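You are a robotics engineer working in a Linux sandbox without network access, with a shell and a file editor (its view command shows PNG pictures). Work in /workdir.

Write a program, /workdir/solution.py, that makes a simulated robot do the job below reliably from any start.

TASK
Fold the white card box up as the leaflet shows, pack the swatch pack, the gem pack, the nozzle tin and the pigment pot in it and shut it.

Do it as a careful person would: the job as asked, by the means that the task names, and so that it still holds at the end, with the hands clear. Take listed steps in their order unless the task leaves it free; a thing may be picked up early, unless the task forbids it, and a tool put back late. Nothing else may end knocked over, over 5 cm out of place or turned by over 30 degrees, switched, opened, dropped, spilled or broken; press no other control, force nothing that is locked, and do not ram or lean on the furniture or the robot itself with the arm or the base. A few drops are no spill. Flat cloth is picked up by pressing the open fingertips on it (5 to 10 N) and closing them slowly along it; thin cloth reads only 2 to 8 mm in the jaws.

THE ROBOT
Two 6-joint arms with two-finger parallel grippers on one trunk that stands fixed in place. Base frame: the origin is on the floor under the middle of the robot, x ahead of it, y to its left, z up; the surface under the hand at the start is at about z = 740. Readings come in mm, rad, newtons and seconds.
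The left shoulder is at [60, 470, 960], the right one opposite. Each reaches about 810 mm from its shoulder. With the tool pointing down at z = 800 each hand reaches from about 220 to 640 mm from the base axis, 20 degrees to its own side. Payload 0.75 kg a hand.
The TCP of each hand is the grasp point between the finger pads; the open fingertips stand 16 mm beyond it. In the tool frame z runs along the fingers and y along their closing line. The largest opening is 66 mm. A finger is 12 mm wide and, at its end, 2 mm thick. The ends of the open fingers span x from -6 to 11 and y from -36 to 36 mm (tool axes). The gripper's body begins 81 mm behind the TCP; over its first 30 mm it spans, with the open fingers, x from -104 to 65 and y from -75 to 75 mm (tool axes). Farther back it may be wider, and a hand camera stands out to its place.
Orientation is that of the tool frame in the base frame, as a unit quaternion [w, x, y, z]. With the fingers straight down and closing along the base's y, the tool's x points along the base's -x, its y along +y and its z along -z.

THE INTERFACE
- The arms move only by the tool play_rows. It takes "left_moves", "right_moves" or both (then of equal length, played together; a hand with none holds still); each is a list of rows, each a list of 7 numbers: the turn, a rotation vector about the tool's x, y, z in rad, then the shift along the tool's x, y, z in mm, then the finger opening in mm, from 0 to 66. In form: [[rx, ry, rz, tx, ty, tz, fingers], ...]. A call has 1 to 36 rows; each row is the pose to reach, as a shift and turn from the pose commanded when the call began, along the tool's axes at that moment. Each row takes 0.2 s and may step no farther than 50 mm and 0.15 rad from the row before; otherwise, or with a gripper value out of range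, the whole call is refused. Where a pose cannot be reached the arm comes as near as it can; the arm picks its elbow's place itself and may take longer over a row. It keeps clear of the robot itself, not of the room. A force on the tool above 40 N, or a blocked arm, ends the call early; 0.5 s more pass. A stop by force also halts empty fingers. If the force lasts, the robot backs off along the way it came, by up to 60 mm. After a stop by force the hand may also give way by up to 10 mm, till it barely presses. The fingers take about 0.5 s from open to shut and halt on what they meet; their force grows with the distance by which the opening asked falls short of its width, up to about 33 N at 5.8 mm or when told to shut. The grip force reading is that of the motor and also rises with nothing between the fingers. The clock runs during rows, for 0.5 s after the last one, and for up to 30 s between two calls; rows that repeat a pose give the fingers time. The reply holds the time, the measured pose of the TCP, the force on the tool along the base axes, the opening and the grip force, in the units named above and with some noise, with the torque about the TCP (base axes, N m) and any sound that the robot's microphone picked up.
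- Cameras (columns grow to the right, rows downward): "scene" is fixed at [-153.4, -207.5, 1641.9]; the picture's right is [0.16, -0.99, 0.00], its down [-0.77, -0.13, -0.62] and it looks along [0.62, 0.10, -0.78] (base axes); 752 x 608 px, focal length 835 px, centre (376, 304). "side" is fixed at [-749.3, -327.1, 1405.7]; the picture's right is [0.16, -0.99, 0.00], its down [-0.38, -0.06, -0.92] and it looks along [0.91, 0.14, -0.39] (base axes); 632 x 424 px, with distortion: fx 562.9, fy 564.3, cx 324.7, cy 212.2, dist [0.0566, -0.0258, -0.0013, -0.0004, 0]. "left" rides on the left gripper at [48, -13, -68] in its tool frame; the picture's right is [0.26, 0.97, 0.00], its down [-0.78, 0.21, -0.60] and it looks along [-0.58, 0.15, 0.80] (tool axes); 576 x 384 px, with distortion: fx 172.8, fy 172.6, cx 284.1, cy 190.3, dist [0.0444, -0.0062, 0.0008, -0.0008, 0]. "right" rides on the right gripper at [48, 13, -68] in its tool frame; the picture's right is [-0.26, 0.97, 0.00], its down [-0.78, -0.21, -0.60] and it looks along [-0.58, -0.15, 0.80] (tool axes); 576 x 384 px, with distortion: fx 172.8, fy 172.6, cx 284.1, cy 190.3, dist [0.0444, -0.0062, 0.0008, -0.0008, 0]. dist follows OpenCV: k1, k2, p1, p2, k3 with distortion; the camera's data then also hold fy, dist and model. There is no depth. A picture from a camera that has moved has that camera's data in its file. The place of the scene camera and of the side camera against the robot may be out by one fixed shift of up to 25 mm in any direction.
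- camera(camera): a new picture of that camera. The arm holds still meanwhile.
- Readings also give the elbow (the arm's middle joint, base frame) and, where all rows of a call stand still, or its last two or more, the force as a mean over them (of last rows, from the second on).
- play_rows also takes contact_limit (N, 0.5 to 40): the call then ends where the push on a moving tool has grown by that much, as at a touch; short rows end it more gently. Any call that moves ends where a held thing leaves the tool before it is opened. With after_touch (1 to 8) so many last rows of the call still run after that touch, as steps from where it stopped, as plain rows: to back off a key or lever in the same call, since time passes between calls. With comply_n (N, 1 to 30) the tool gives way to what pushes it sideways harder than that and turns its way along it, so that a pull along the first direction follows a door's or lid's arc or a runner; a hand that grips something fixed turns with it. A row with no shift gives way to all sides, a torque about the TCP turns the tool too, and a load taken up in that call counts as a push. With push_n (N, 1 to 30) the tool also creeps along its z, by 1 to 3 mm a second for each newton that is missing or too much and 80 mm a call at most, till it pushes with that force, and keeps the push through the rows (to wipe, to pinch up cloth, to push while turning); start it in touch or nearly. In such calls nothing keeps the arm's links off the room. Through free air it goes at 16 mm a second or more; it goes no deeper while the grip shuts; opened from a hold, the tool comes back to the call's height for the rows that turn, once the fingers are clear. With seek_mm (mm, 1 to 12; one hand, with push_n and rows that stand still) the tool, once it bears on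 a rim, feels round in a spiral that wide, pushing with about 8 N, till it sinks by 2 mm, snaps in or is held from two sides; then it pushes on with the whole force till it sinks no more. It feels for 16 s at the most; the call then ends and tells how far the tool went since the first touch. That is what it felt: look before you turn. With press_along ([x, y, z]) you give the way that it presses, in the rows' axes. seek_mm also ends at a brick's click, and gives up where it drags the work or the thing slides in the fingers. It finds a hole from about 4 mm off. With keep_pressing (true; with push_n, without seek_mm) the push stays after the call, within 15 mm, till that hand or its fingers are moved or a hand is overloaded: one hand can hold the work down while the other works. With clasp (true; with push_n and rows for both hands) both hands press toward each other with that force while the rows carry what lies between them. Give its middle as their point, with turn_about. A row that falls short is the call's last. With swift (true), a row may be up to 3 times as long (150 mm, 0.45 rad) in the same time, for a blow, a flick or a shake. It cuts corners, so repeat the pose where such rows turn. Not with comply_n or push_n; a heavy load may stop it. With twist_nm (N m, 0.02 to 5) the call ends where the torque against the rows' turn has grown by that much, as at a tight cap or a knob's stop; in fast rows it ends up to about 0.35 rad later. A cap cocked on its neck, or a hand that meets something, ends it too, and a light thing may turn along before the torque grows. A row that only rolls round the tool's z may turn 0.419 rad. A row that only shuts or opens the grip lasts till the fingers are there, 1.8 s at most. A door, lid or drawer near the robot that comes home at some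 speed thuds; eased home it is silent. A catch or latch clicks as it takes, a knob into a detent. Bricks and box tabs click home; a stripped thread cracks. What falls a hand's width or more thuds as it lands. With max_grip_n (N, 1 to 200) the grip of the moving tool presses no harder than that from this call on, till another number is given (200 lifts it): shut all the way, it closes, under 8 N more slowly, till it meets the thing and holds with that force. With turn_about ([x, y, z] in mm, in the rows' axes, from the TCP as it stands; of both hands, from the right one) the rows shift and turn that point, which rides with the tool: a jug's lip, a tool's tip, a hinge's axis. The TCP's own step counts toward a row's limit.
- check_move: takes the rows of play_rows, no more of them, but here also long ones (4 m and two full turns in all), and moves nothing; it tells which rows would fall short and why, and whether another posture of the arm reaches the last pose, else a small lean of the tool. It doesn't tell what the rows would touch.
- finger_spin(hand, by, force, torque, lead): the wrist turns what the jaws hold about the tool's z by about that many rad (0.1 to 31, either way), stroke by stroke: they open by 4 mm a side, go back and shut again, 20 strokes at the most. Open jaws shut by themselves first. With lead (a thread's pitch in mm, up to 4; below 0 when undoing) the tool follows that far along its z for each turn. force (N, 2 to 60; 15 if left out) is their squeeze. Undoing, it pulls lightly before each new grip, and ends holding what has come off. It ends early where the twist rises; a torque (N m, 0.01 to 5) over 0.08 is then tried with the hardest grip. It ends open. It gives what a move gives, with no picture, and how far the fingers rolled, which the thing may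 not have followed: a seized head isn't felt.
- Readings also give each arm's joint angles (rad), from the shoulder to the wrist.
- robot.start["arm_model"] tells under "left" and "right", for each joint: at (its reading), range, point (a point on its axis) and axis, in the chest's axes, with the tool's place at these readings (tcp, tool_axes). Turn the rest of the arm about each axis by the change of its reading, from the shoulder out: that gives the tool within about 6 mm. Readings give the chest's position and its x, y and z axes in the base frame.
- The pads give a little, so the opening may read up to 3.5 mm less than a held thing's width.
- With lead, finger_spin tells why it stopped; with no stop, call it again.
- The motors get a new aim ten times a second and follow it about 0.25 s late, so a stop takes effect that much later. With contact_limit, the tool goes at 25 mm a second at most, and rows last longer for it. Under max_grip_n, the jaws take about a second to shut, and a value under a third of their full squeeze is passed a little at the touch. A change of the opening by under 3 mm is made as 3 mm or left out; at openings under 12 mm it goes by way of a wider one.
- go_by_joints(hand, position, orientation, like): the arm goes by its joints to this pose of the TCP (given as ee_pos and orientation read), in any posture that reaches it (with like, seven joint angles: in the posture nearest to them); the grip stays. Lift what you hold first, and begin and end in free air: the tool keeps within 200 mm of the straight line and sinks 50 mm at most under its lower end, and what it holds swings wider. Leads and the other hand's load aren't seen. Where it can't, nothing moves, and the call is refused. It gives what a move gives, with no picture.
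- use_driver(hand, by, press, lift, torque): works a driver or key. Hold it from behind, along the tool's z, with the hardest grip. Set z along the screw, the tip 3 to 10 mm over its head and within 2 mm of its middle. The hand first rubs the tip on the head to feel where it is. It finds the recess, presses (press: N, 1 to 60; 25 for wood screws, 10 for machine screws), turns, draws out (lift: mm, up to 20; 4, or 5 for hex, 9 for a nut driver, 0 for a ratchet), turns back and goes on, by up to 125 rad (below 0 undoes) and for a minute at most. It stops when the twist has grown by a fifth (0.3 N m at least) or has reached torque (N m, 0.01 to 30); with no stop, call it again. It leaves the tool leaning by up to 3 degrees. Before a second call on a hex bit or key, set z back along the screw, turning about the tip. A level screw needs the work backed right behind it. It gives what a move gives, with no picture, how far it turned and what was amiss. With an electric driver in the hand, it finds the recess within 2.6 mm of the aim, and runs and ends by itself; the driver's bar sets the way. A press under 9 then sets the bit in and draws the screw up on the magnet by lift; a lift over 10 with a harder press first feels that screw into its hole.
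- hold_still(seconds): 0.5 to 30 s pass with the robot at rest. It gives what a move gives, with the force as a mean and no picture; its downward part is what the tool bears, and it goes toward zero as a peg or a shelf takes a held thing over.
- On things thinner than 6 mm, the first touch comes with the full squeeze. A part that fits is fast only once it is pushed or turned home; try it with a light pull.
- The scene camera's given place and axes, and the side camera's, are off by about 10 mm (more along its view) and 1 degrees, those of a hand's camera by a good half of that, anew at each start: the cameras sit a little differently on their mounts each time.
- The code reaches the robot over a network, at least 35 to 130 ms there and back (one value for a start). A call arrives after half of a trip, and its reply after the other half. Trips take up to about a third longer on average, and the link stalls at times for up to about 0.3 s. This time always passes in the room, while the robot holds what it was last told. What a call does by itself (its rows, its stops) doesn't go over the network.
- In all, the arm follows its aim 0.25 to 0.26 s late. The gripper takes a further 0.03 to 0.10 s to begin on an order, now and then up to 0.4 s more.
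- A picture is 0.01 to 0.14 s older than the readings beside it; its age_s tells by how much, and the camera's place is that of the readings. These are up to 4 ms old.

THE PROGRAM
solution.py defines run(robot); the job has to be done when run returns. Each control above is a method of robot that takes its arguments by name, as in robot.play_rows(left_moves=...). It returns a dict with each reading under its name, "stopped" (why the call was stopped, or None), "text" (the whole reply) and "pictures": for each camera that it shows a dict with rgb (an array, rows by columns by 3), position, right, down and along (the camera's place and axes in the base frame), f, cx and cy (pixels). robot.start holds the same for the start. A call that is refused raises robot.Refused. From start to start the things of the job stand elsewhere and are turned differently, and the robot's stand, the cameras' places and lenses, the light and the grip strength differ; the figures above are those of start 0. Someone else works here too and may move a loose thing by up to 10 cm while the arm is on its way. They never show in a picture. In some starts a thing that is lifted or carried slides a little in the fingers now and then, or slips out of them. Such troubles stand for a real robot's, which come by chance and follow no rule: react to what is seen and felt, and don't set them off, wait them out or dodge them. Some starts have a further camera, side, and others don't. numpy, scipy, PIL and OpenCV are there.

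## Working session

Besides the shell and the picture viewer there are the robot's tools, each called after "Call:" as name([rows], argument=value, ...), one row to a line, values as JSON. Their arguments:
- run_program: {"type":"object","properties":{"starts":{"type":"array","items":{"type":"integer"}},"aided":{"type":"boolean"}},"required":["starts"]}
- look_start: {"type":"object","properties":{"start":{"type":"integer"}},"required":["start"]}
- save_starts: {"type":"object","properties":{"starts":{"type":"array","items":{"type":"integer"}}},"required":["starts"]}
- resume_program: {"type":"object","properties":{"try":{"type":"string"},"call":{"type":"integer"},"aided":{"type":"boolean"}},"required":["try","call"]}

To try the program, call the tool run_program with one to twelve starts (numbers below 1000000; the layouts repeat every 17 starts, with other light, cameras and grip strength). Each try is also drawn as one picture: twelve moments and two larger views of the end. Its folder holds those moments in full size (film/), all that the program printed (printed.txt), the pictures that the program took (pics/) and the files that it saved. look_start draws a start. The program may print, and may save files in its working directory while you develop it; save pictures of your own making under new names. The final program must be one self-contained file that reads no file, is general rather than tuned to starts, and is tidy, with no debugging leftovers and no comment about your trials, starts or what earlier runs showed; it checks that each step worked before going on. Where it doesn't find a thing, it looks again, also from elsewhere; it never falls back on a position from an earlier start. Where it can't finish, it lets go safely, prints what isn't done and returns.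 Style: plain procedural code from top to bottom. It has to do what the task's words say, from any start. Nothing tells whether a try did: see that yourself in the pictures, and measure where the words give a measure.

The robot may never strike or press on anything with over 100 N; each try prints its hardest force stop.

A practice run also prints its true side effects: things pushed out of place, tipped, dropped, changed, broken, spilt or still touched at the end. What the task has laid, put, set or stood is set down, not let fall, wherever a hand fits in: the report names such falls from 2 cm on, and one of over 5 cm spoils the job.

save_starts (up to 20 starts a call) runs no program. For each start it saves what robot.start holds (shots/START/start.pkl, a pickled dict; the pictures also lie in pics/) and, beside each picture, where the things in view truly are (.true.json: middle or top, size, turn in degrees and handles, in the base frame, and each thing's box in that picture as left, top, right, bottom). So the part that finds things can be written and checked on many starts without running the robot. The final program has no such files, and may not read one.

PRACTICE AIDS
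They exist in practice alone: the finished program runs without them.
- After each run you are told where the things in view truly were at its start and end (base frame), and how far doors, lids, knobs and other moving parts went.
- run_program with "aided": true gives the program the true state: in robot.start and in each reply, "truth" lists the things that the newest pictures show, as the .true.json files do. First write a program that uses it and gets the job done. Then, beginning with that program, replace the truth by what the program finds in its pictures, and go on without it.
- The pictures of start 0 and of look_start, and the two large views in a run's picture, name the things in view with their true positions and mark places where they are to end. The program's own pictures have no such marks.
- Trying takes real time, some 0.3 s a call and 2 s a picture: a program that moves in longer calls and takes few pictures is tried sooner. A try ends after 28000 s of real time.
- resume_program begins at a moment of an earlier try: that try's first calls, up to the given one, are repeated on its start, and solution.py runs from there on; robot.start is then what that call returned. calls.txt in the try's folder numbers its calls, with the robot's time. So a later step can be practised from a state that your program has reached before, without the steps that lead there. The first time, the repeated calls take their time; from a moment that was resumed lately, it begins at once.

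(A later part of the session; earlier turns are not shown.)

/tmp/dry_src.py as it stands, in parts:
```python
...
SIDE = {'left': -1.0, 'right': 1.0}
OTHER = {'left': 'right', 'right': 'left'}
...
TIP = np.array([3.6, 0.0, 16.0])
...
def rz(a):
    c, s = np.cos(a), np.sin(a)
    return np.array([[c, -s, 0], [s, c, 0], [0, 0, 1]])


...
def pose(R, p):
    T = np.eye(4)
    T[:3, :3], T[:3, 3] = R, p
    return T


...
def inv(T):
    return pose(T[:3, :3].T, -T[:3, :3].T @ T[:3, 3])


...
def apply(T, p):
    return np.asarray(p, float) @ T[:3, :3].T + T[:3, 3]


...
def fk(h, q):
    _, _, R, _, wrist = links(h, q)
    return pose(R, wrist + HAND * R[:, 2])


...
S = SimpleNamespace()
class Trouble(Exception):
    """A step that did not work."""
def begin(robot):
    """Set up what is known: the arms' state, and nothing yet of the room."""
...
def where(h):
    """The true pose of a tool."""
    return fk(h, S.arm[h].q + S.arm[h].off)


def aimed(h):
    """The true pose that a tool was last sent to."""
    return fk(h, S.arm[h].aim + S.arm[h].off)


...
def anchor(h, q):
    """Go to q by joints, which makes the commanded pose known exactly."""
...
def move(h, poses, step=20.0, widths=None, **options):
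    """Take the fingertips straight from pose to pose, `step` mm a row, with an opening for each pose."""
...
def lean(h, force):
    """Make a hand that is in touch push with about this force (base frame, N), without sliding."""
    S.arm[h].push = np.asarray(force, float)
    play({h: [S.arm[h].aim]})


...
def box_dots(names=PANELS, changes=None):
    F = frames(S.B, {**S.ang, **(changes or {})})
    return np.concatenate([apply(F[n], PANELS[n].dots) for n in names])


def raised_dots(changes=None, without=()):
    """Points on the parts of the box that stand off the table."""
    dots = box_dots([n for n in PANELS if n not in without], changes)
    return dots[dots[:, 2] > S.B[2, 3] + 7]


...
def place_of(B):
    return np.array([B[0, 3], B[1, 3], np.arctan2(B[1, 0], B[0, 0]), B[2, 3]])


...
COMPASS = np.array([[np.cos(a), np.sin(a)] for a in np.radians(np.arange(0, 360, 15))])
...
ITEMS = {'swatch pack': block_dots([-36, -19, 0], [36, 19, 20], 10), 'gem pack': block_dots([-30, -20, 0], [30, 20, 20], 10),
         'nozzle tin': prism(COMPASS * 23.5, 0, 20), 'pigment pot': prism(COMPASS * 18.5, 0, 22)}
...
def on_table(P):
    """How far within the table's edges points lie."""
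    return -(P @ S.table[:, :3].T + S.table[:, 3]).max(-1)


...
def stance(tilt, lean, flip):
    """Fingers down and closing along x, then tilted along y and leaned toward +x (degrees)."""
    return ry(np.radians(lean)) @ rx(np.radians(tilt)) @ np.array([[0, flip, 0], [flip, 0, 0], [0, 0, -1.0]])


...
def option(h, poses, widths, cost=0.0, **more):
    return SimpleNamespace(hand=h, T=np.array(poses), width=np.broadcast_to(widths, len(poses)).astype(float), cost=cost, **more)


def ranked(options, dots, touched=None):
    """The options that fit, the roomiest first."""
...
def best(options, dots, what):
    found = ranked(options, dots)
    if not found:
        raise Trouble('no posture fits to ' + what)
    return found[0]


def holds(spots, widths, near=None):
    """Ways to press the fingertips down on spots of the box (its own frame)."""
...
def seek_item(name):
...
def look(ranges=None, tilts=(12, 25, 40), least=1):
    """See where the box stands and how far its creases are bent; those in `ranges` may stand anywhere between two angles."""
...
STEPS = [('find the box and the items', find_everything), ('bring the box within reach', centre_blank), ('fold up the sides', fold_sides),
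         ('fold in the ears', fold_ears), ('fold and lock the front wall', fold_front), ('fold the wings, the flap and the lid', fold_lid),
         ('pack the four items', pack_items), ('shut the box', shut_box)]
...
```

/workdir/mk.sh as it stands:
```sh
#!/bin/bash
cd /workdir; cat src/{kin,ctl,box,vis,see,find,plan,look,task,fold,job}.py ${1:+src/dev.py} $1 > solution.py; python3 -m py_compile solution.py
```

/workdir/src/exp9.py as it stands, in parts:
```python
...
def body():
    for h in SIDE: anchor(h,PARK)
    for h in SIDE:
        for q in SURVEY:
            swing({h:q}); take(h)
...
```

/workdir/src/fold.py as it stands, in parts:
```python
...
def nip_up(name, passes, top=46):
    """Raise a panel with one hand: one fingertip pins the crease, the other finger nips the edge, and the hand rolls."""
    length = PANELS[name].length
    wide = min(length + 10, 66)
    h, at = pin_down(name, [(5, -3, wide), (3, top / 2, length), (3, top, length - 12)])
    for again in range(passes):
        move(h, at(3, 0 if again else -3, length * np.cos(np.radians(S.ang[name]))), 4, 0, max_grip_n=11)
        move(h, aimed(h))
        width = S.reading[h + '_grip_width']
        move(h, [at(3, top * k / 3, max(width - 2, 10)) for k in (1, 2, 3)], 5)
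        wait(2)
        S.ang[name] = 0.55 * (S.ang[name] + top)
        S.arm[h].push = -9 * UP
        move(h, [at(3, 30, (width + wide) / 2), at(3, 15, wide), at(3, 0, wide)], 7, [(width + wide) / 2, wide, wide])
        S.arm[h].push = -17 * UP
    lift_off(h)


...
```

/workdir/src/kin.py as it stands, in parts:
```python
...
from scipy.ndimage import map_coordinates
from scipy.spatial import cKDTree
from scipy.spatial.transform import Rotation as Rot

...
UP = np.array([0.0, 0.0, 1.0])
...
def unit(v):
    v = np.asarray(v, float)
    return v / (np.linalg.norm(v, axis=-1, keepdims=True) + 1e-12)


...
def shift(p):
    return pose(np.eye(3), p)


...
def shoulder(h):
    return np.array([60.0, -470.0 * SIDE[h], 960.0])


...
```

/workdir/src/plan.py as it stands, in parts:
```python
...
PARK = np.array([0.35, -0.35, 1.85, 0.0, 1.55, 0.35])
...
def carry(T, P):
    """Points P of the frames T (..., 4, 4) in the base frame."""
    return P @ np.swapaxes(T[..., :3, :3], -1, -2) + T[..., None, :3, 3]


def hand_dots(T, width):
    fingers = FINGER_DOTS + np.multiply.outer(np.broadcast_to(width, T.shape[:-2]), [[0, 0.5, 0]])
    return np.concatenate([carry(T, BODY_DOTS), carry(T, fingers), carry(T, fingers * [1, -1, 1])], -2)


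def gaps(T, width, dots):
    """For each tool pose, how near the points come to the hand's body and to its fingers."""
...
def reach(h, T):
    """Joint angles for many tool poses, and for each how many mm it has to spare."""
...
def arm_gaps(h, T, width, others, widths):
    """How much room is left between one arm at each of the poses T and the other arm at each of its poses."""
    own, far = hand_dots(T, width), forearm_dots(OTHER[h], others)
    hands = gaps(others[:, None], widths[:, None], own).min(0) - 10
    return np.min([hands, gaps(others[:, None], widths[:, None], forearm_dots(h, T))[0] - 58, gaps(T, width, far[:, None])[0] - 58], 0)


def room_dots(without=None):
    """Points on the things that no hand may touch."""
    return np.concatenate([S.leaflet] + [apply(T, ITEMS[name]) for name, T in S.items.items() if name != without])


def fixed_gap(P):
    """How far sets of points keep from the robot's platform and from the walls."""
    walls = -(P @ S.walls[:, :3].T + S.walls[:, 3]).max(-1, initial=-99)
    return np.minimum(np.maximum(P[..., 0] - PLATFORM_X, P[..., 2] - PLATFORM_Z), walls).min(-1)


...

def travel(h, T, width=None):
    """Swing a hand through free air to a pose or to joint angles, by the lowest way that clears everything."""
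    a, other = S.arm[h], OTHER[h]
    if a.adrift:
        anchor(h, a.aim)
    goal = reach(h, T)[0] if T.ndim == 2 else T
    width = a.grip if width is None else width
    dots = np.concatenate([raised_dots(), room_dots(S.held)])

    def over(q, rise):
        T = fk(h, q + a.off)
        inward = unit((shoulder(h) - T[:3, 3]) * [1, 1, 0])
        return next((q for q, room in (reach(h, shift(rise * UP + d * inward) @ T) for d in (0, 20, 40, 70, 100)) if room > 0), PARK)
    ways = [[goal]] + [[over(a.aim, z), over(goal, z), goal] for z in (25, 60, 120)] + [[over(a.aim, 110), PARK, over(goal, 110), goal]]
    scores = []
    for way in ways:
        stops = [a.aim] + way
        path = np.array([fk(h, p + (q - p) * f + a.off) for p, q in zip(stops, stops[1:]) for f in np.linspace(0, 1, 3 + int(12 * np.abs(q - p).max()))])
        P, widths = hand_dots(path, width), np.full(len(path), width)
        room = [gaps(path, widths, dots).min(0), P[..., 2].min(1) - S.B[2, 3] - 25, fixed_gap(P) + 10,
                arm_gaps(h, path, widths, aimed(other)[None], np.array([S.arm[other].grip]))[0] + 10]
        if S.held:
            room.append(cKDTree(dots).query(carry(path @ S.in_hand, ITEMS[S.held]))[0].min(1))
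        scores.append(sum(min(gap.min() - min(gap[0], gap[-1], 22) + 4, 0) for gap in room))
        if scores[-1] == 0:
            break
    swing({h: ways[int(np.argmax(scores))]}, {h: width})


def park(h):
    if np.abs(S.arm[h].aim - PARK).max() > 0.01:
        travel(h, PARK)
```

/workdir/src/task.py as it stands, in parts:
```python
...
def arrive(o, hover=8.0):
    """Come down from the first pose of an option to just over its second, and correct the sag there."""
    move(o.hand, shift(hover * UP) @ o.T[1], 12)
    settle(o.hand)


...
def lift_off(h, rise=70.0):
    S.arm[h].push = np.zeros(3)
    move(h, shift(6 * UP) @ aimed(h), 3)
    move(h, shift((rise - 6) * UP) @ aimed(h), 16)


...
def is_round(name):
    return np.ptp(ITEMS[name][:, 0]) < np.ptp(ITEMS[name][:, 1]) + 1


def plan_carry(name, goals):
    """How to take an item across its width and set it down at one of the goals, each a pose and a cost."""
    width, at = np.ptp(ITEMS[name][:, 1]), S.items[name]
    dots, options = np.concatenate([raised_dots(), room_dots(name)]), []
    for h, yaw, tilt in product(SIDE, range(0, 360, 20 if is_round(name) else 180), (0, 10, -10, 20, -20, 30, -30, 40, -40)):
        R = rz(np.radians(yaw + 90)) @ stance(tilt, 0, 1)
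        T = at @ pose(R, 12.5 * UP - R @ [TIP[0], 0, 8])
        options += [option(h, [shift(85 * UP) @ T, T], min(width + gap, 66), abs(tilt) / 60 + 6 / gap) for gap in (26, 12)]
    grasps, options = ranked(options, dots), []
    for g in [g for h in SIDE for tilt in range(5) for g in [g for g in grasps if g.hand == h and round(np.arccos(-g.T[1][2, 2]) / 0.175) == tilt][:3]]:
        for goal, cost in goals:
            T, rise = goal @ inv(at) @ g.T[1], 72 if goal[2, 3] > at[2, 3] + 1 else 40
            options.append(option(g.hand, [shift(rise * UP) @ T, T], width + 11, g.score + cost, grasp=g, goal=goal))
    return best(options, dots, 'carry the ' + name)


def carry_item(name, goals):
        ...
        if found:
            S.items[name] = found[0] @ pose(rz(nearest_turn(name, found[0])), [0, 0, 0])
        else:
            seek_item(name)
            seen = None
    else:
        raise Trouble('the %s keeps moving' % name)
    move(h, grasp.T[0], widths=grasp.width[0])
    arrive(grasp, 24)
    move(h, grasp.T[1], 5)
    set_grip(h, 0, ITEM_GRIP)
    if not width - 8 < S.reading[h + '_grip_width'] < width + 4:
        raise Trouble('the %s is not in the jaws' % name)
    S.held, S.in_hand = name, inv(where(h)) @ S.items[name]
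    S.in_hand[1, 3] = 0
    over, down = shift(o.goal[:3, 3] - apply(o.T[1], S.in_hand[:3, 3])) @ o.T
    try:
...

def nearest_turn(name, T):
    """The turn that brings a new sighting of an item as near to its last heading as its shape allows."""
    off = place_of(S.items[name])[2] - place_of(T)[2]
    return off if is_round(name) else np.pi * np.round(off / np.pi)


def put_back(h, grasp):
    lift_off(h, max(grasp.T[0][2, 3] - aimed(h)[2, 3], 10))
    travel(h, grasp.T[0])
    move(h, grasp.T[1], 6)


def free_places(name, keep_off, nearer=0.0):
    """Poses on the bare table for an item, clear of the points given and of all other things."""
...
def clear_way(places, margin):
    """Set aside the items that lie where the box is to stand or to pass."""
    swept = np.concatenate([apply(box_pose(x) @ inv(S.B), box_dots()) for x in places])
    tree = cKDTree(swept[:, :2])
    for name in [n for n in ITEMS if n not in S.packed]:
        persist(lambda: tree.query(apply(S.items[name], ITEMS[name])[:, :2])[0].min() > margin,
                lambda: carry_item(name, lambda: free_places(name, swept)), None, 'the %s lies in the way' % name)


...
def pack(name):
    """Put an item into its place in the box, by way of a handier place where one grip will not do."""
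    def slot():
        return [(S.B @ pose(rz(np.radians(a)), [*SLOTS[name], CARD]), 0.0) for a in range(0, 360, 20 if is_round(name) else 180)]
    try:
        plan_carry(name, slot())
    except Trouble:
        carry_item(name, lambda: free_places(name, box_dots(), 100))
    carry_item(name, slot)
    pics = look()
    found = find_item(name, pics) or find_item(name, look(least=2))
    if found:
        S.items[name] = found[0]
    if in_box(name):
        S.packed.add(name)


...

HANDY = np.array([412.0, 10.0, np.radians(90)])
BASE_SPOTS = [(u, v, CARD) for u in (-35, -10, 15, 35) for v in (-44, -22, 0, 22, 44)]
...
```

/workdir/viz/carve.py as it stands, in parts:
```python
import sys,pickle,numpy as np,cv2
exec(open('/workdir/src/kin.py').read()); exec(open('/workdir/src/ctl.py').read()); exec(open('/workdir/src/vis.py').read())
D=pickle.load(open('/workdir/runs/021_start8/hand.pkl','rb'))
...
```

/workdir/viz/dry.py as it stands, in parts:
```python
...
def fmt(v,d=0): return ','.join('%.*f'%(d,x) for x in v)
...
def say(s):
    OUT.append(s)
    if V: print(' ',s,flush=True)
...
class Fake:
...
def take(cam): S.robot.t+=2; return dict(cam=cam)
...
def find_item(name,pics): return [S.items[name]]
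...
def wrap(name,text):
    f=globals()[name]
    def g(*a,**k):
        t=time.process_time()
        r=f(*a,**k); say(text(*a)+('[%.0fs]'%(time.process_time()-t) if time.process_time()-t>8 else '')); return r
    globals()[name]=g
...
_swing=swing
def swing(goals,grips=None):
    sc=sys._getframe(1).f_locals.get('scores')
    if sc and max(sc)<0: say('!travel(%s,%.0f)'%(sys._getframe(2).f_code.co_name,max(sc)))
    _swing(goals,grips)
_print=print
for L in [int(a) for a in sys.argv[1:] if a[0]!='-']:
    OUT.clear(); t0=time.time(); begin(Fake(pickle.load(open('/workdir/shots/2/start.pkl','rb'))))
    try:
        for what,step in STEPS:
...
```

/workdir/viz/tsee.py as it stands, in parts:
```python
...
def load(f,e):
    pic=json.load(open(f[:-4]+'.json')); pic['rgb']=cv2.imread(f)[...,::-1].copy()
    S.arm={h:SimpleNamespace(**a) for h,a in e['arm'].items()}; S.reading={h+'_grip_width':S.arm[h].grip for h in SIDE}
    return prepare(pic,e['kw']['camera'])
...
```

```bash
cd /workdir && python3 - <<'EOF'
p='src/fold.py'; s=open(p).read()
s=s.replace("[at(3, 30, (width + wide) / 2), at(3, 15, wide), at(3, 0, wide)]","[at(3, top * 2 / 3, (width + wide) / 2), at(3, top / 3, wide), at(3, 0, wide)]")
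open(p,'w').write(s)
p='src/task.py'; s=open(p).read()
s=s.replace("HANDY = np.array([412.0, 10.0, np.radians(90)])","HANDY = np.array([402.0, 5.0, np.radians(92)])")
open(p,'w').write(s)
EOF
(timeout 570 python3 viz/dry.py 8 0 1 2 3 4 5 6 > /tmp/d1.txt 2>&1 &  timeout 570 python3 viz/dry.py 7 9 10 11 12 13 14 15 16 > /tmp/d2.txt 2>&1; wait); cat /tmp/d1.txt /tmp/d2.txt | cut -c1-900
```

```text
L8 451,-26,92 cpu 24 sim 1452 calls 594: |find_ever |centre_bl gem>428,398 slide>402,5,92 |fold_side |fold_ears |fold_fron !travel(lock_front,-27) |fold_lid |pack_item swa>box gem>box noz>box pig>box |shut_box
L0 376,-154,40 cpu 22 sim 1554 calls 628: |find_ever |centre_bl gem>548,278 noz>596,206 slide>402,5,92 |fold_side |fold_ears |fold_fron !travel(lock_front,-27) |fold_lid |pack_item swa>356,-370 swa>box gem>box noz>box pig>box |shut_box
L1 295,-124,32 cpu 31 sim 1586 calls 645: |find_ever |centre_bl swa>548,278 pig>596,350 slide>359,-38,32 slide>402,20,80 |fold_side |fold_ears |fold_fron !travel(lock_front,-22) !travel(park,-5) |fold_lid slide>392,20,86 |pack_item swa>box gem>box noz>428,182 noz>box pig>box |shut_box
L2 333,-16,96 cpu 25 sim 1453 calls 586: |find_ever |centre_bl gem>332,302 slide>392,-10,96 |fold_side |fold_ears |fold_fron |fold_lid |pack_item swa>box gem>box noz>box pig>box |shut_box
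L3 378,-55,57 cpu 22 sim 1490 calls 602: |find_ever |centre_bl swa>572,398 slide>402,5,92 |fold_side |fold_ears |fold_fron !travel(lock_front,-27) |fold_lid |pack_item swa>box gem>box noz>box pig>box |shut_box
Trying again: no posture fits to carry the gem pack
Trying again: no posture fits to carry the gem pack
Trying again: no posture fits to carry the gem pack
Trying again: no posture fits to carry the gem pack
Trying again: no posture fits to carry the gem pack
Trying again: no posture fits to carry the gem pack
L4 304,-179,77 cpu 25 sim 1382 calls 553: |find_ever |centre_bl swa>308,-706 noz>572,206 pig>620,278 slide>412,-25,92 |fold_side slide>412,-10,98 |fold_ears |fold_fron !travel(lock_front,-12) |fold_lid |pack_item swa>box FAIL the gem pack is not in the box
L5 487,-49,105 cpu 26 sim 1503 calls 616: |find_ever |centre_bl gem>500,302 noz>308,278 slide>402,5,92 |fold_side |fold_ears |fold_fron !travel(lock_front,-27) |fold_lid |pack_item swa>box gem>box noz>box pig>box |shut_box
L6 344,-154,113 cpu 29 sim 1525 calls 626: |find_ever |centre_bl swa>380,422 gem>500,326 pig>404,326 slide>402,5,92 |fold_side |fold_ears |fold_fron !travel(lock_front,-27) |fold_lid |pack_item swa>box gem>box noz>box pig>box |shut_box
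L7 454,-114,113 cpu 26 sim 1500 calls 613: |find_ever |centre_bl swa>548,326 noz>404,302 slide>402,5,92 |fold_side |fold_ears |fold_fron !travel(lock_front,-27) |fold_lid |pack_item swa>box gem>box noz>box pig>box |shut_box
L9 320,-30,121 cpu 28 sim 1505 calls 616: |find_ever |centre_bl swa>572,374 pig>524,278 slide>402,5,92 |fold_side |fold_ears |fold_fron !travel(lock_front,-27) |fold_lid |pack_item swa>box gem>box noz>box pig>box |shut_box
L10 293,-180,21 cpu 27 sim 1538 calls 629: |find_ever |centre_bl swa>572,230 gem>620,158 pig>380,-442 slide>364,-78,21 slide>393,-37,21 slide>412,-10,86 |fold_side |fold_ears !travel(hold_for,-2) |fold_fron !travel(lock_front,-11) |fold_lid |pack_item swa>box gem>box noz>box pig>box |shut_box
L11 367,-51,120 cpu 23 sim 1540 calls 628: |find_ever |centre_bl swa>380,326 gem>524,350 noz>428,470 slide>402,5,92 |fold_side |fold_ears |fold_fron !travel(lock_front,-27) |fold_lid |pack_item swa>box gem>box noz>box pig>box |shut_box
L12 286,-304,28 cpu 29 sim 1666 calls 676: |find_ever |centre_bl !travel(carry_item,-38) swa>332,-754 !travel(carry_item,-23) gem>620,-250 noz>524,278 pig>548,206 slide>356,-119,28 !travel(carry_item,-21) !travel(carry_item,-21) pig>572,206 slide>383,-44,28 slide>402,5,92 |fold_side |fold_ears |fold_fron !travel(lock_front,-27) |fold_lid |pack_item !travel(carry_item,-19) !travel(carry_item,-37) swa>box gem>box noz>box pig>box |shut_box
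L13 418,-43,91 cpu 31 sim 1478 calls 595: |find_ever |centre_bl pig>572,422 slide>402,5,91 |fold_side |fold_ears |fold_fron !travel(lock_front,-27) |fold_lid |pack_item swa>box gem>box noz>box pig>box |shut_box
L14 342,-120,79 cpu 28 sim 1555 calls 620: |find_ever |centre_bl !travel(carry_item,-14) gem>356,-682 !travel(park,-4) noz>548,254 pig>596,326 slide>402,5,86 |fold_side |fold_ears |fold_fron !travel(lock_front,-19) |fold_lid |pack_item swa>box gem>box noz>box pig>box |shut_box
L15 344,-46,69 cpu 21 sim 1448 calls 586: |find_ever |centre_bl slide>402,5,92 |fold_side |fold_ears |fold_fron !travel(lock_front,-27) |fold_lid |pack_item swa>box gem>box noz>box pig>box |shut_box
L16 436,-69,85 cpu 22 sim 1513 calls 615: |find_ever |centre_bl gem>548,302 noz>548,446 slide>402,5,92 |fold_side |fold_ears |fold_fron !travel(lock_front,-27) |fold_lid |pack_item swa>box gem>box noz>box pig>box |shut_box
```

```bash
cd /workdir && python3 - <<'EOF'
p='viz/dry.py'; s=open(p).read()
s=s.replace("""    _swing(goals,grips)
""","""    if sc and max(sc)<0 and V:
        l=sys._getframe(1).f_locals; h=l['h']; print('     ',h,'from',fmt(apply(aimed(h),TIP)),fmt(S.arm[h].aim,2),'to',fmt(apply(fk(h,l['goal']),TIP)),fmt(l['goal'],2),'other',fmt(apply(aimed(OTHER[h]),TIP)),fmt(sc),' last way:',[fmt([g[0],g.min(),g[-1]]) for g in l['room']])
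    _swing(goals,grips)
""")
open(p,'w').write(s)
EOF
python3 viz/dry.py -v 8 12 14 | grep -A1 '!travel' | cut -c1-330; grep -n "def lock_front" -A45 old/src5/task.py | tail -28
```

```text
  !travel(lock_front,-27)
      right from 360,-27,813 0.95,0.68,1.34,0.07,1.00,2.67 to 338,73,838 1.32,0.91,0.97,-0.74,1.15,-0.01 other 430,79,756 -44,-51,-54,-31,-27  last way: ['44,33,33', '63,63,81', '101,30,30', '25,-9,24']
--
  !travel(carry_item,-38)
      right from 359,-69,784 0.92,0.71,1.38,0.00,1.06,1.06 to 332,-754,784 -0.82,0.42,1.92,0.00,0.80,1.56 other 312,377,1068 -56,-59,-55,-43,-38  last way: ['95,-8,19', '37,37,37', '109,26,30', '286,284,721', '100,3,44']
--
  !travel(carry_item,-23)
      right from 332,-754,783 -0.82,0.43,1.92,0.00,0.80,1.56 to 522,-200,830 0.58,0.70,1.25,-0.17,1.11,1.11 other 312,377,1068 -64,-64,-62,-51,-23  last way: ['19,-8,63', '35,35,80', '30,26,109', '721,315,346']
--
  !travel(carry_item,-21)
      left from 312,377,1068 0.35,-0.35,1.85,0.00,1.55,0.35 to 548,206,830 0.49,0.83,1.00,-0.00,1.32,2.79 other 312,-377,1068 -24,-23,-23,-22,-21  last way: ['326,68,68', '319,82,82', '61,-3,48', '577,374,434']
  !travel(carry_item,-21)
      left from 548,206,785 0.49,0.88,1.04,-0.00,1.22,2.79 to 572,206,785 0.48,0.99,0.82,-0.00,1.32,-1.91 other 312,-377,1068 -39,-39,-39,-39,-21  last way: ['48,48,65', '37,37,37', '48,-3,47', '433,371,386', '39,39,49']
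--
  !travel(lock_front,-27)
      right from 360,-27,813 0.95,0.68,1.34,0.07,1.00,2.67 to 338,73,838 1.32,0.91,0.97,-0.74,1.15,-0.01 other 430,79,756 -44,-51,-54,-31,-27  last way: ['44,33,33', '63,63,81', '101,30,30', '25,-9,24']
--
  !travel(carry_item,-19)
      right from 387,-129,1022 0.75,0.27,1.31,0.11,1.39,0.49 to 332,-754,829 -0.82,0.33,1.89,0.00,0.93,1.56 other 312,377,1068 -51,-44,-42,-33,-19  last way: ['148,-4,19', '265,82,82', '109,26,30', '370,366,721']
  !travel(carry_item,-37)
      right from 332,-754,817 -0.82,0.35,1.90,0.00,0.89,1.56 to 371,-21,820 0.97,0.83,1.03,-0.00,1.29,-0.64 other 312,377,1068 -103,-102,-97,-89,-37  last way: ['19,-7,49', '69,69,72', '30,26,109', '721,174,197', '44,4,27']
--
  !travel(carry_item,-14)
      right from 555,-161,785 0.59,0.87,1.08,-0.08,1.03,-2.69 to 357,-681,785 -0.73,0.37,2.03,0.25,0.77,1.28 other 312,377,1068 -90,-90,-88,-75,-14  last way: ['68,7,41', '35,35,35', '109,64,64', '379,325,756', '75,16,68']
--
  !travel(park,-4)
      right from 357,-681,783 -0.73,0.37,2.03,0.25,0.77,1.28 to 312,-377,1068 0.35,-0.35,1.85,0.00,1.55,0.35 other 312,377,1068 -28,-27,-24,-4,-11  last way: ['20,5,159', '33,33,319', '64,64,109', '756,523,577']
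--
  !travel(lock_front,-19)
      right from 357,-22,813 0.96,0.68,1.33,0.07,1.00,2.69 to 345,80,839 1.29,0.82,1.15,-0.76,0.91,-0.16 other 437,75,756 -42,-50,-47,-19,-19  last way: ['44,34,34', '63,63,81', '98,36,36', '27,-1,29']
204-    holder = best_pair([pinch], holders, 'roll the front wall')[1]
205-    h, g = pinch.hand, push.hand
206-    def t(n): tell(g,n+' '+ang(h,'S+','S-','fw','top','in').split(' box')[0]+' w%.1f f%.1f'%(S.reading[h+'_grip_width'],S.reading[h+'_finger_force']))
207-    park(h)
208-    press(holder, 15)
209-    travel(h, pinch.T[0], 30)
210-    move(h, pinch.T[1], 15)
211-    settle(h)
212-    move(h, pinch.T[2:5], 4, pinch.width[2:5])
213-    S.arm[h].push = np.array([0, 0, -4.0])
214-    move(h, pinch.T[5:], 4, pinch.width[5:]); t('rolled')
215-    set_grip(h, 0)
216-    S.robot.hold_still(seconds=3); t('pinched')
217-    lean(h, [0, 0, -12])
218-    lean(h, [0, 0, -5]); t('leaned')
219-    S.ang.update({'front wall': 90, 'wall top': 58, 'inner wall': 121})
220-    lift_off(g)
221-    arrive(push, 8); mark('over')
222-    move(g, shift([0, 0, -1]) @ push.T[1], 2.5)
223-    for f,p in ((20,10),(28,6),(28,3)):
224-        lean(g, [0, 0, -f]); set_grip(h,0,p); S.robot.hold_still(seconds=2); t('%d %d'%(f,p))
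225-    lift_off(g); t('off')
226-    lean(h, [0, 0, 0])
227-    set_grip(h, 20); t('20')
228-
229-
230-def pinned(F, tag, pin, roll, width):
231-    """The tool pose with the inner fingertip on the card, `pin` mm inside of a crease, and the hand rolled inward."""
```

```bash
cd /workdir && python3 - <<'EOF'
p='src/plan.py'; s=open(p).read()
old=s[s.index("def travel(h, T"):s.index("def park(h)")]
new='''def clearances(h, path, width):
    """The room along a joint path: from things, the table, the platform and walls, the other arm, and of what is held."""
    T, other = np.array([fk(h, q + S.arm[h].off) for q in path]), OTHER[h]
    dots, P, widths = np.concatenate([raised_dots(), room_dots(S.held)]), hand_dots(T, width), np.full(len(T), width)
    room = [gaps(T, widths, dots).min(0), P[..., 2].min(1) - S.B[2, 3] - 25, fixed_gap(P) + 10,
            arm_gaps(h, T, widths, aimed(other)[None], np.array([S.arm[other].grip]))[0] + 10]
    if S.held:
        room.append(cKDTree(dots).query(carry(T @ S.in_hand, ITEMS[S.held]))[0].min(1))
    return np.array(room)


def stopovers(h, q):
    """Postures above q and drawn back from it, through which a way may lead."""
    T = fk(h, q + S.arm[h].off)
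    inward = unit((shoulder(h) - T[:3, 3]) * [1, 1, 0])
    steps = [z * UP + d * inward for z, d in product((25, 60, 120), (0, 40, 100, 170))] + [-d * T[:3, 2] for d in (50, 110)]
    stops, room = reach(h, np.array([shift(step) @ T for step in steps]))
    return list(stops[room > 0]) + [np.r_[q[0], PARK[1:5], roll] for roll in (q[5], q[0])]


def travel(h, T, width=None):
    """Swing a hand through free air to a pose or to joint angles, by the shortest way that clears everything."""
    a = S.arm[h]
    if a.adrift:
        anchor(h, a.aim)
    width = a.grip if width is None else width
    ends = [a.aim, reach(h, T)[0] if T.ndim == 2 else T]
    need = np.minimum(clearances(h, ends, width).min(1, keepdims=True), 22) - 4
    stops = np.array(ends + stopovers(h, ends[0]) + stopovers(h, ends[1]) + [PARK])
    stops = stops[(clearances(h, stops, width) > need).all(0)]
    cost, tried = np.abs(stops[:, None] - stops) @ [3, 3, 2, 1, 1, 0.7] + 0.3, set()
    while True:
        onward, way = dijkstra(cost, indices=1, return_predecessors=True)[1], [0]
        while way[-1] != 1:
            way.append(onward[way[-1]])
        legs = set(zip(way, way[1:])) - tried
        if not legs:
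            return swing({h: stops[way[1:]]}, {h: width})
        for i, j in legs:
            path = np.linspace(stops[i], stops[j], 3 + int(12 * np.abs(stops[i] - stops[j]).max()))
            cost[[i, j], [j, i]] += 3 * np.maximum(need - clearances(h, path, width), 0).max(1).sum()
            tried |= {(i, j), (j, i)}


'''
s=s.replace(old,new); open(p,'w').write(s)
p='src/kin.py'; s=open(p).read()
s=s.replace("from scipy.spatial import cKDTree\n","from scipy.sparse.csgraph import dijkstra\nfrom scipy.spatial import cKDTree\n"); open(p,'w').write(s)
p='viz/dry.py'; s=open(p).read()
old=s[s.index("def swing(goals"):s.index("_print=print")]
new='''def swing(goals,grips=None):
    l=sys._getframe(1).f_locals
    if 'stops' in l:
        h=l['h']; st=l['stops'][l['way']]; c=np.concatenate([clearances(h,np.linspace(p,q,20),l['width']) for p,q in zip(st,st[1:])],1)
        lack=(l['need']-c).max(); 
        if lack>3 or c.min()<0 or len(l['tried'])>300: say('!travel(%s,%.0f,%s,n%d)'%(sys._getframe(2).f_code.co_name,lack,fmt(c.min(1)),len(l['tried'])/2))
    _swing(goals,grips)
'''
s=s.replace(old,new); open(p,'w').write(s)
EOF
(timeout 570 python3 viz/dry.py 8 1 4 > /tmp/d1.txt 2>&1 &  timeout 570 python3 viz/dry.py 10 12 14 > /tmp/d2.txt 2>&1; wait); cat /tmp/d1.txt /tmp/d2.txt | uniq | cut -c1-900
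```

```text
L8 451,-26,92 cpu 28 sim 1450 calls 593: |find_ever |centre_bl gem>428,398 slide>402,5,92 |fold_side |fold_ears |fold_fron |fold_lid |pack_item swa>box gem>box noz>box pig>box |shut_box
L1 295,-124,32 cpu 28 sim 1585 calls 645: |find_ever |centre_bl swa>548,278 pig>596,350 slide>359,-38,32 slide>402,20,80 |fold_side |fold_ears |fold_fron |fold_lid slide>392,20,86 |pack_item swa>box gem>box noz>428,182 noz>box pig>box |shut_box
Trying again: no posture fits to carry the gem pack
L4 304,-179,77 cpu 30 sim 1377 calls 552: |find_ever |centre_bl !travel(carry_item,-5,23,33,47,304,77,n157) swa>308,-706 noz>572,206 pig>620,278 slide>412,-25,92 |fold_side slide>412,-10,98 |fold_ears |fold_fron |fold_lid |pack_item swa>box FAIL the gem pack is not in the box
L10 293,-180,21 cpu 28 sim 1538 calls 630: |find_ever |centre_bl swa>572,230 gem>620,158 pig>380,-442 slide>364,-78,21 slide>393,-37,21 slide>412,-10,86 |fold_side |fold_ears |fold_fron |fold_lid |pack_item swa>box gem>box noz>box pig>box |shut_box
L12 286,-304,28 cpu 37 sim 1658 calls 673: |find_ever |centre_bl !travel(carry_item,-2,17,37,30,286,43,n206) swa>332,-754 !travel(carry_item,-2,17,35,30,346,n204) gem>620,-250 noz>524,278 pig>548,206 slide>356,-119,28 !travel(carry_item,-5,44,37,23,339,39,n207) pig>572,206 slide>383,-44,28 slide>402,5,92 |fold_side |fold_ears |fold_fron |fold_lid |pack_item !travel(carry_item,-2,17,69,30,197,27,n206) swa>box gem>box noz>box pig>box |shut_box
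L14 342,-120,79 cpu 30 sim 1552 calls 619: |find_ever |centre_bl !travel(carry_item,-17,38,35,64,379,68,n214) gem>356,-682 noz>548,254 pig>596,326 slide>402,5,86 |fold_side |fold_ears |fold_fron |fold_lid |pack_item swa>box gem>box noz>box pig>box |shut_box
```

```bash
cd /workdir && python3 - <<'EOF'
p='src/task.py'; s=open(p).read()
old=s[s.index("def plan_carry(name"):s.index("    arrive(grasp, 24)")]
new='''def plan_grasps(name):
    """Ways to take an item across its width."""
    width, options = np.ptp(ITEMS[name][:, 1]), []
    for h, yaw, tilt in product(SIDE, range(0, 360, 20 if is_round(name) else 180), (0, 10, -10, 20, -20, 30, -30, 40, -40)):
        R = rz(np.radians(yaw + 90)) @ stance(tilt, 0, 1)
        T = S.items[name] @ pose(R, 12.5 * UP - R @ [TIP[0], 0, 8])
        options += [option(h, [shift(85 * UP) @ T, T], min(width + gap, 66), abs(tilt) / 60 + 6 / gap, tilt=abs(tilt)) for gap in (26, 12)]
    return ranked(options, np.concatenate([raised_dots(), room_dots(name)]))


def plan_carry(name, goals):
    """How to take an item and set it down at one of the goals, each a pose and a cost."""
    width, at, grasps, options = np.ptp(ITEMS[name][:, 1]), S.items[name], plan_grasps(name), []
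    for g in [g for kind in product(SIDE, range(0, 41, 10)) for g in [g for g in grasps if (g.hand, g.tilt) == kind][:3]]:
        for goal, cost in goals:
            T, rise = goal @ inv(at) @ g.T[1], 72 if goal[2, 3] > S.B[2, 3] + 1 else 40
            options.append(option(g.hand, [shift(rise * UP) @ T, T], width + 11, g.score + cost, grasp=g, goal=goal))
    return best(options, np.concatenate([raised_dots(), room_dots(name)]), 'carry the ' + name)


def hover_over(name, plan):
    """Hold a hand over an item and look at it, till it is seen where it was expected; gives the plan for it as it lies."""
    for _ in range(4):
        o, before = plan(), S.items[name]
        park(OTHER[o.hand])
        travel(o.hand, o.grasp.T[0], 66)
        found = find_item(name, [take(o.hand)])
        if not found:
            seek_item(name)
            continue
        off = place_of(before)[2] - place_of(found[0])[2]
        S.items[name] = found[0] @ pose(rz(off if is_round(name) else np.pi * np.round(off / np.pi)), [0, 0, 0])
        if np.linalg.norm((S.items[name] - before)[:3, 3]) < 15:
            o = plan()
            park(OTHER[o.hand])
            travel(o.hand, o.grasp.T[0], o.grasp.width[0])
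            return o
    raise Trouble('the %s does not show from close by' % name)


def plan_draw(name):
    """How to draw an item over the table, with the fingertips on its top, to where it lies nearer and freer."""
    at, options = S.items[name], []
    others = cKDTree(np.concatenate([box_dots(), room_dots(name)])[:, :2])
    for step in np.pad(COMPASS, ((0, 0), (0, 1))) * 90:
        P = np.array([apply(shift(step * f) @ at, ITEMS[name]) for f in np.linspace(0, 1, 7)])
        room = np.minimum(others.query(P[..., :2])[0], on_table(P)).min(1)
        if room.min() > min(room[0], 10) - 2:
            for o in holds([apply(inv(S.B) @ at, ITEMS[name][:, 2].max() * UP)], [0]):
                cost = o.cost + np.linalg.norm(at[:3, 3] + step - shoulder(o.hand)) / 40 + 3 * np.exp(-room[-1] / 20)
                options.append(option(o.hand, [*o.T, shift(step) @ o.T[1]], 0, cost, grasp=o, goal=shift(step) @ at))
    return best(options, np.concatenate([raised_dots(), room_dots(name)]), 'reach the ' + name)


def draw_item(name):
    o = hover_over(name, lambda: plan_draw(name))
    arrive(o)
    move(o.hand, shift(-UP) @ o.T[1], 2.5)
    lean(o.hand, -3 * UP)
    move(o.hand, shift(-UP) @ o.T[2], 6)
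    S.items[name] = o.goal
    lift_off(o.hand)


def carry_item(name, goals):
    """Pick an item up and set it down at one of the goals; one that the jaws cannot get at is first drawn out."""
    if not plan_grasps(name):
        draw_item(name)
    o = hover_over(name, lambda: plan_carry(name, goals()))
    h, grasp, width = o.hand, o.grasp, np.ptp(ITEMS[name][:, 1])
'''
s=s.replace(old,new)
old=s[s.index("def nearest_turn"):s.index("def put_back")]
s=s.replace(old,'')
s=s.replace("""    try:
        plan_carry(name, slot())
    except Trouble:
        carry_item(name, lambda: free_places(name, box_dots(), 100))
""","""    if not plan_grasps(name):
        return draw_item(name)
    try:
        plan_carry(name, slot())
    except Trouble:
        return carry_item(name, lambda: free_places(name, box_dots(), 100))
""")
open(p,'w').write(s)
p='viz/dry.py'; s=open(p).read()
s=s.replace("if V:\n    for n in","wrap('draw_item',lambda n:'draw %s>%s'%(n[:3],fmt(S.items[n][:2,3])))\nif V:\n    for n in"); open(p,'w').write(s)
EOF
timeout 570 python3 viz/dry.py 4 1 | uniq | cut -c1-900
```

```text
L4 304,-179,77 cpu 25 sim 1596 calls 649: |find_ever |centre_bl !travel(carry_item,-5,23,33,47,304,77,n157) swa>308,-706 noz>572,206 pig>620,278 slide>412,-25,92 |fold_side slide>412,-10,98 |fold_ears |fold_fron |fold_lid |pack_item swa>box draw gem>605,137 draw gem>515,137 gem>box noz>box pig>box |shut_box
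L1 295,-124,32 cpu 24 sim 1585 calls 645: |find_ever |centre_bl swa>548,278 pig>596,350 slide>359,-38,32 slide>402,20,80 |fold_side |fold_ears |fold_fron |fold_lid slide>392,20,86 |pack_item swa>box gem>box noz>428,182 noz>box pig>box |shut_box
```

```bash
cd /workdir && cat > src/dev.py <<'EOF'

import pickle, os, time, traceback
np.set_printoptions(precision=1, suppress=True, linewidth=200)
LOG=[]
SHORT={'right side':'S+','left side':'S-','right front ear':'F+','left front ear':'F-','right back ear':'B+','left back ear':'B-','front wall':'fw','wall top':'top','inner wall':'in','back wall':'bw','lid':'lid','right lid wing':'W+','left lid wing':'W-','lid flap':'flap'}
def fmt(v,d=0): return ','.join('%.*f'%(d,x) for x in v)
def pl(x): return fmt(np.array(x[:3])*[1,1,57.3])
class Spy:
    def __init__(s,robot,n=0): s.r=robot; s.start=robot.start; s.Refused=robot.Refused; s.n=n; s.truth={}; s.fresh={}; s.see(robot.start)
    def see(s,r):
        for t in r.get('truth') or []: k=t['name'].replace('white card box ',''); s.truth[k]=s.fresh[k]=t
    def __getattr__(s,k):
        def f(**kw):
            s.n+=1
            try: r=getattr(s.r,k)(**kw)
            except s.Refused as e: print('   ## refused',s.n,k,str(e)[:150]); raise
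            for a in r:
                if 'out of reach' in a or not any(w in a for w in ('left','right','chest','clock','stopped','text','pictures','truth','taken','head pan')): print('   ##',s.n,a,str(r[a])[:90])
            if r.get('stopped') and ('held thing' not in r['stopped'] or S.held): print('   ##',s.n,r['stopped'][:90])
            if k=='camera': s.see(r)
            LOG.append(dict(n=s.n,call=k,kw=kw if k=='camera' else None,r={a:b for a,b in r.items() if a not in('pictures','text')},arm={h:dict(vars(a)) for h,a in S.arm.items()},B=S.B,ang=dict(S.ang),items=dict(S.items),fast=set(S.fast),by=[x.name for x in traceback.extract_stack()[-6:-1]]))
            return r
        return f
def mark(name):
    pickle.dump((S.robot.n,{k:v for k,v in vars(S).items() if k!='robot'}),open('state_%s.pkl'%name,'wb')); pickle.dump(LOG,open('log.pkl','wb'))
    print('== %s call %d t %.0f'%(name,S.robot.n,S.reading['clock']))
def restore(robot,path):
    n,d=pickle.load(open(path,'rb')); vars(S).update(d); S.robot=Spy(robot,n)
def box_err():
    b=S.robot.truth.get('white card box')
    if not b: return ''
    d=place_of(S.B)-[*b['centre'][:2],np.radians(b['yaw']-90),740]; d[2]=(d[2]+np.pi)%(2*np.pi)-np.pi
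    return 'err '+fmt(d[:3]*[1,1,57.3])+(' TILT %d'%b['tilt'] if b['tilt']>1 else '')
def peek(tag='',cams=('scene',)):
    S.robot.fresh={}
    for c in cams: S.robot.camera(camera=c)
    t=S.robot.fresh; b=t.get('white card box')
    print('  [%d] %s:'%(S.robot.n,tag),b and fmt([*b['centre'],(b['yaw']-90)%360,b['tilt']]),' '.join('%s=%d'%(s,t[k]['now']) for k,s in SHORT.items() if k in t and abs(t[k]['now'])>1))
def ang(cam,*names):
    S.robot.fresh={}; S.robot.camera(camera=cam); t=S.robot.fresh; b=t.get('white card box')
    return ' '.join('%s=%.1f'%(s,t[k]['now']) for k,s in SHORT.items() if k in t and s in names)+(' box %d %d %d %d'%(*b['centre'],(b['yaw']-90)%360) if b else '')
def tell(h,tag=''):
    Bi=inv(S.B); a=apply(Bi@where(h),TIP); print('   ',S.robot.n,tag,h[0],fmt(a),'miss',fmt(a-apply(Bi@aimed(h),TIP),1),'F',fmt(Bi[:3,:3]@S.reading[h+'_wrist_force']),'w%.0f'%S.reading[h+'_grip_width'])
def item_errs():
    t=S.robot.truth
    return ' '.join('%s %s'%(k[:3],fmt(T[:2,3]-t[k]['centre'][:2])+(':%d'%((np.degrees(place_of(T)[2])-t[k]['yaw']+90)%180-90) if 'pack' in k else '')) for k,T in S.items.items() if k in t)
def hook(name,after=None,before=None):
    f=globals()[name]
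    def g(*a,**k):
        if before: before(*a,**k)
        r=f(*a,**k)
        if after: after(r,*a,**k)
        return r
    globals()[name]=g
SHOWN={}
def after_look(pics,ranges=None,*a,**k):
    t=S.robot.fresh; out=[]
    for n,s in SHORT.items():
        v=t[n]['now'] if n in t else np.nan
        if n in (ranges or {}) or abs(S.ang[n]-v)>4 or abs(v-SHOWN.get(n,0))>3: out.append('%s=%.0f/%.0f'%(s,S.ang[n],v)); SHOWN[n]=v
    print('    look[%d] n%d %s %s %s'%(S.robot.n,len(pics),pl(place_of(S.B)),box_err(),' '.join(out)))
def before_look(*a,**k): S.robot.fresh={}
hook('look',after_look,before_look)
def said(n): return lambda *a,**k: print('  [%d] %s %s'%(S.robot.n,n,' '.join(SHORT.get(x,str(x)) for x in a if isinstance(x,(str,int)))))
for n in 'nip_up lay_over fold_ear raise_front lock_front raise_lid shut_lid carry_item draw_item slide_leg seek_item overview'.split(): hook(n,None,said(n))
hook('keep_views',lambda r,fits: print('    views',' '.join('%s%d/%d'%(f.hand[0],f.agree,f.count) for f in fits),'| res',fmt(r,1),box_err(),'z%.1f'%S.B[2,3]))
hook('survey',lambda *a: print('    items',item_errs(),'| leaflet',fmt(S.leaflet[10]),'walls',len(S.walls)))
hook('hover_over',lambda o,name,p: print('    hover',o.hand[0],item_errs().partition(name[:3])[2].split(' ')[1:2],'to',fmt(o.goal[:3,3])))
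def steps(first=0,last=99):
    for k,(what,step) in list(enumerate(STEPS))[first:last]:
        step(); mark(str(k+1))
    if last>=len(STEPS):
        for h in SIDE: park(h)
def harness(robot,body,state=None):
    if state: restore(robot,state)
    else: begin(Spy(robot))
    try: body()
    except Exception as e:
        print('FAIL',repr(e)[:200],' < '.join('%s:%d'%(f.name,f.lineno) for f in traceback.extract_tb(e.__traceback__)[::-1] if f.name not in('g','f','<lambda>'))[:400]); mark('fail')
    pickle.dump(LOG,open('log.pkl','wb'))
EOF
mkdir -p old/exp && mv src/exp*.py old/exp/
cat > src/expA.py <<'EOF'
def run(robot): harness(robot,lambda: steps(0,3))
EOF
./mk.sh src/expA.py
```

```text
(no output)
```

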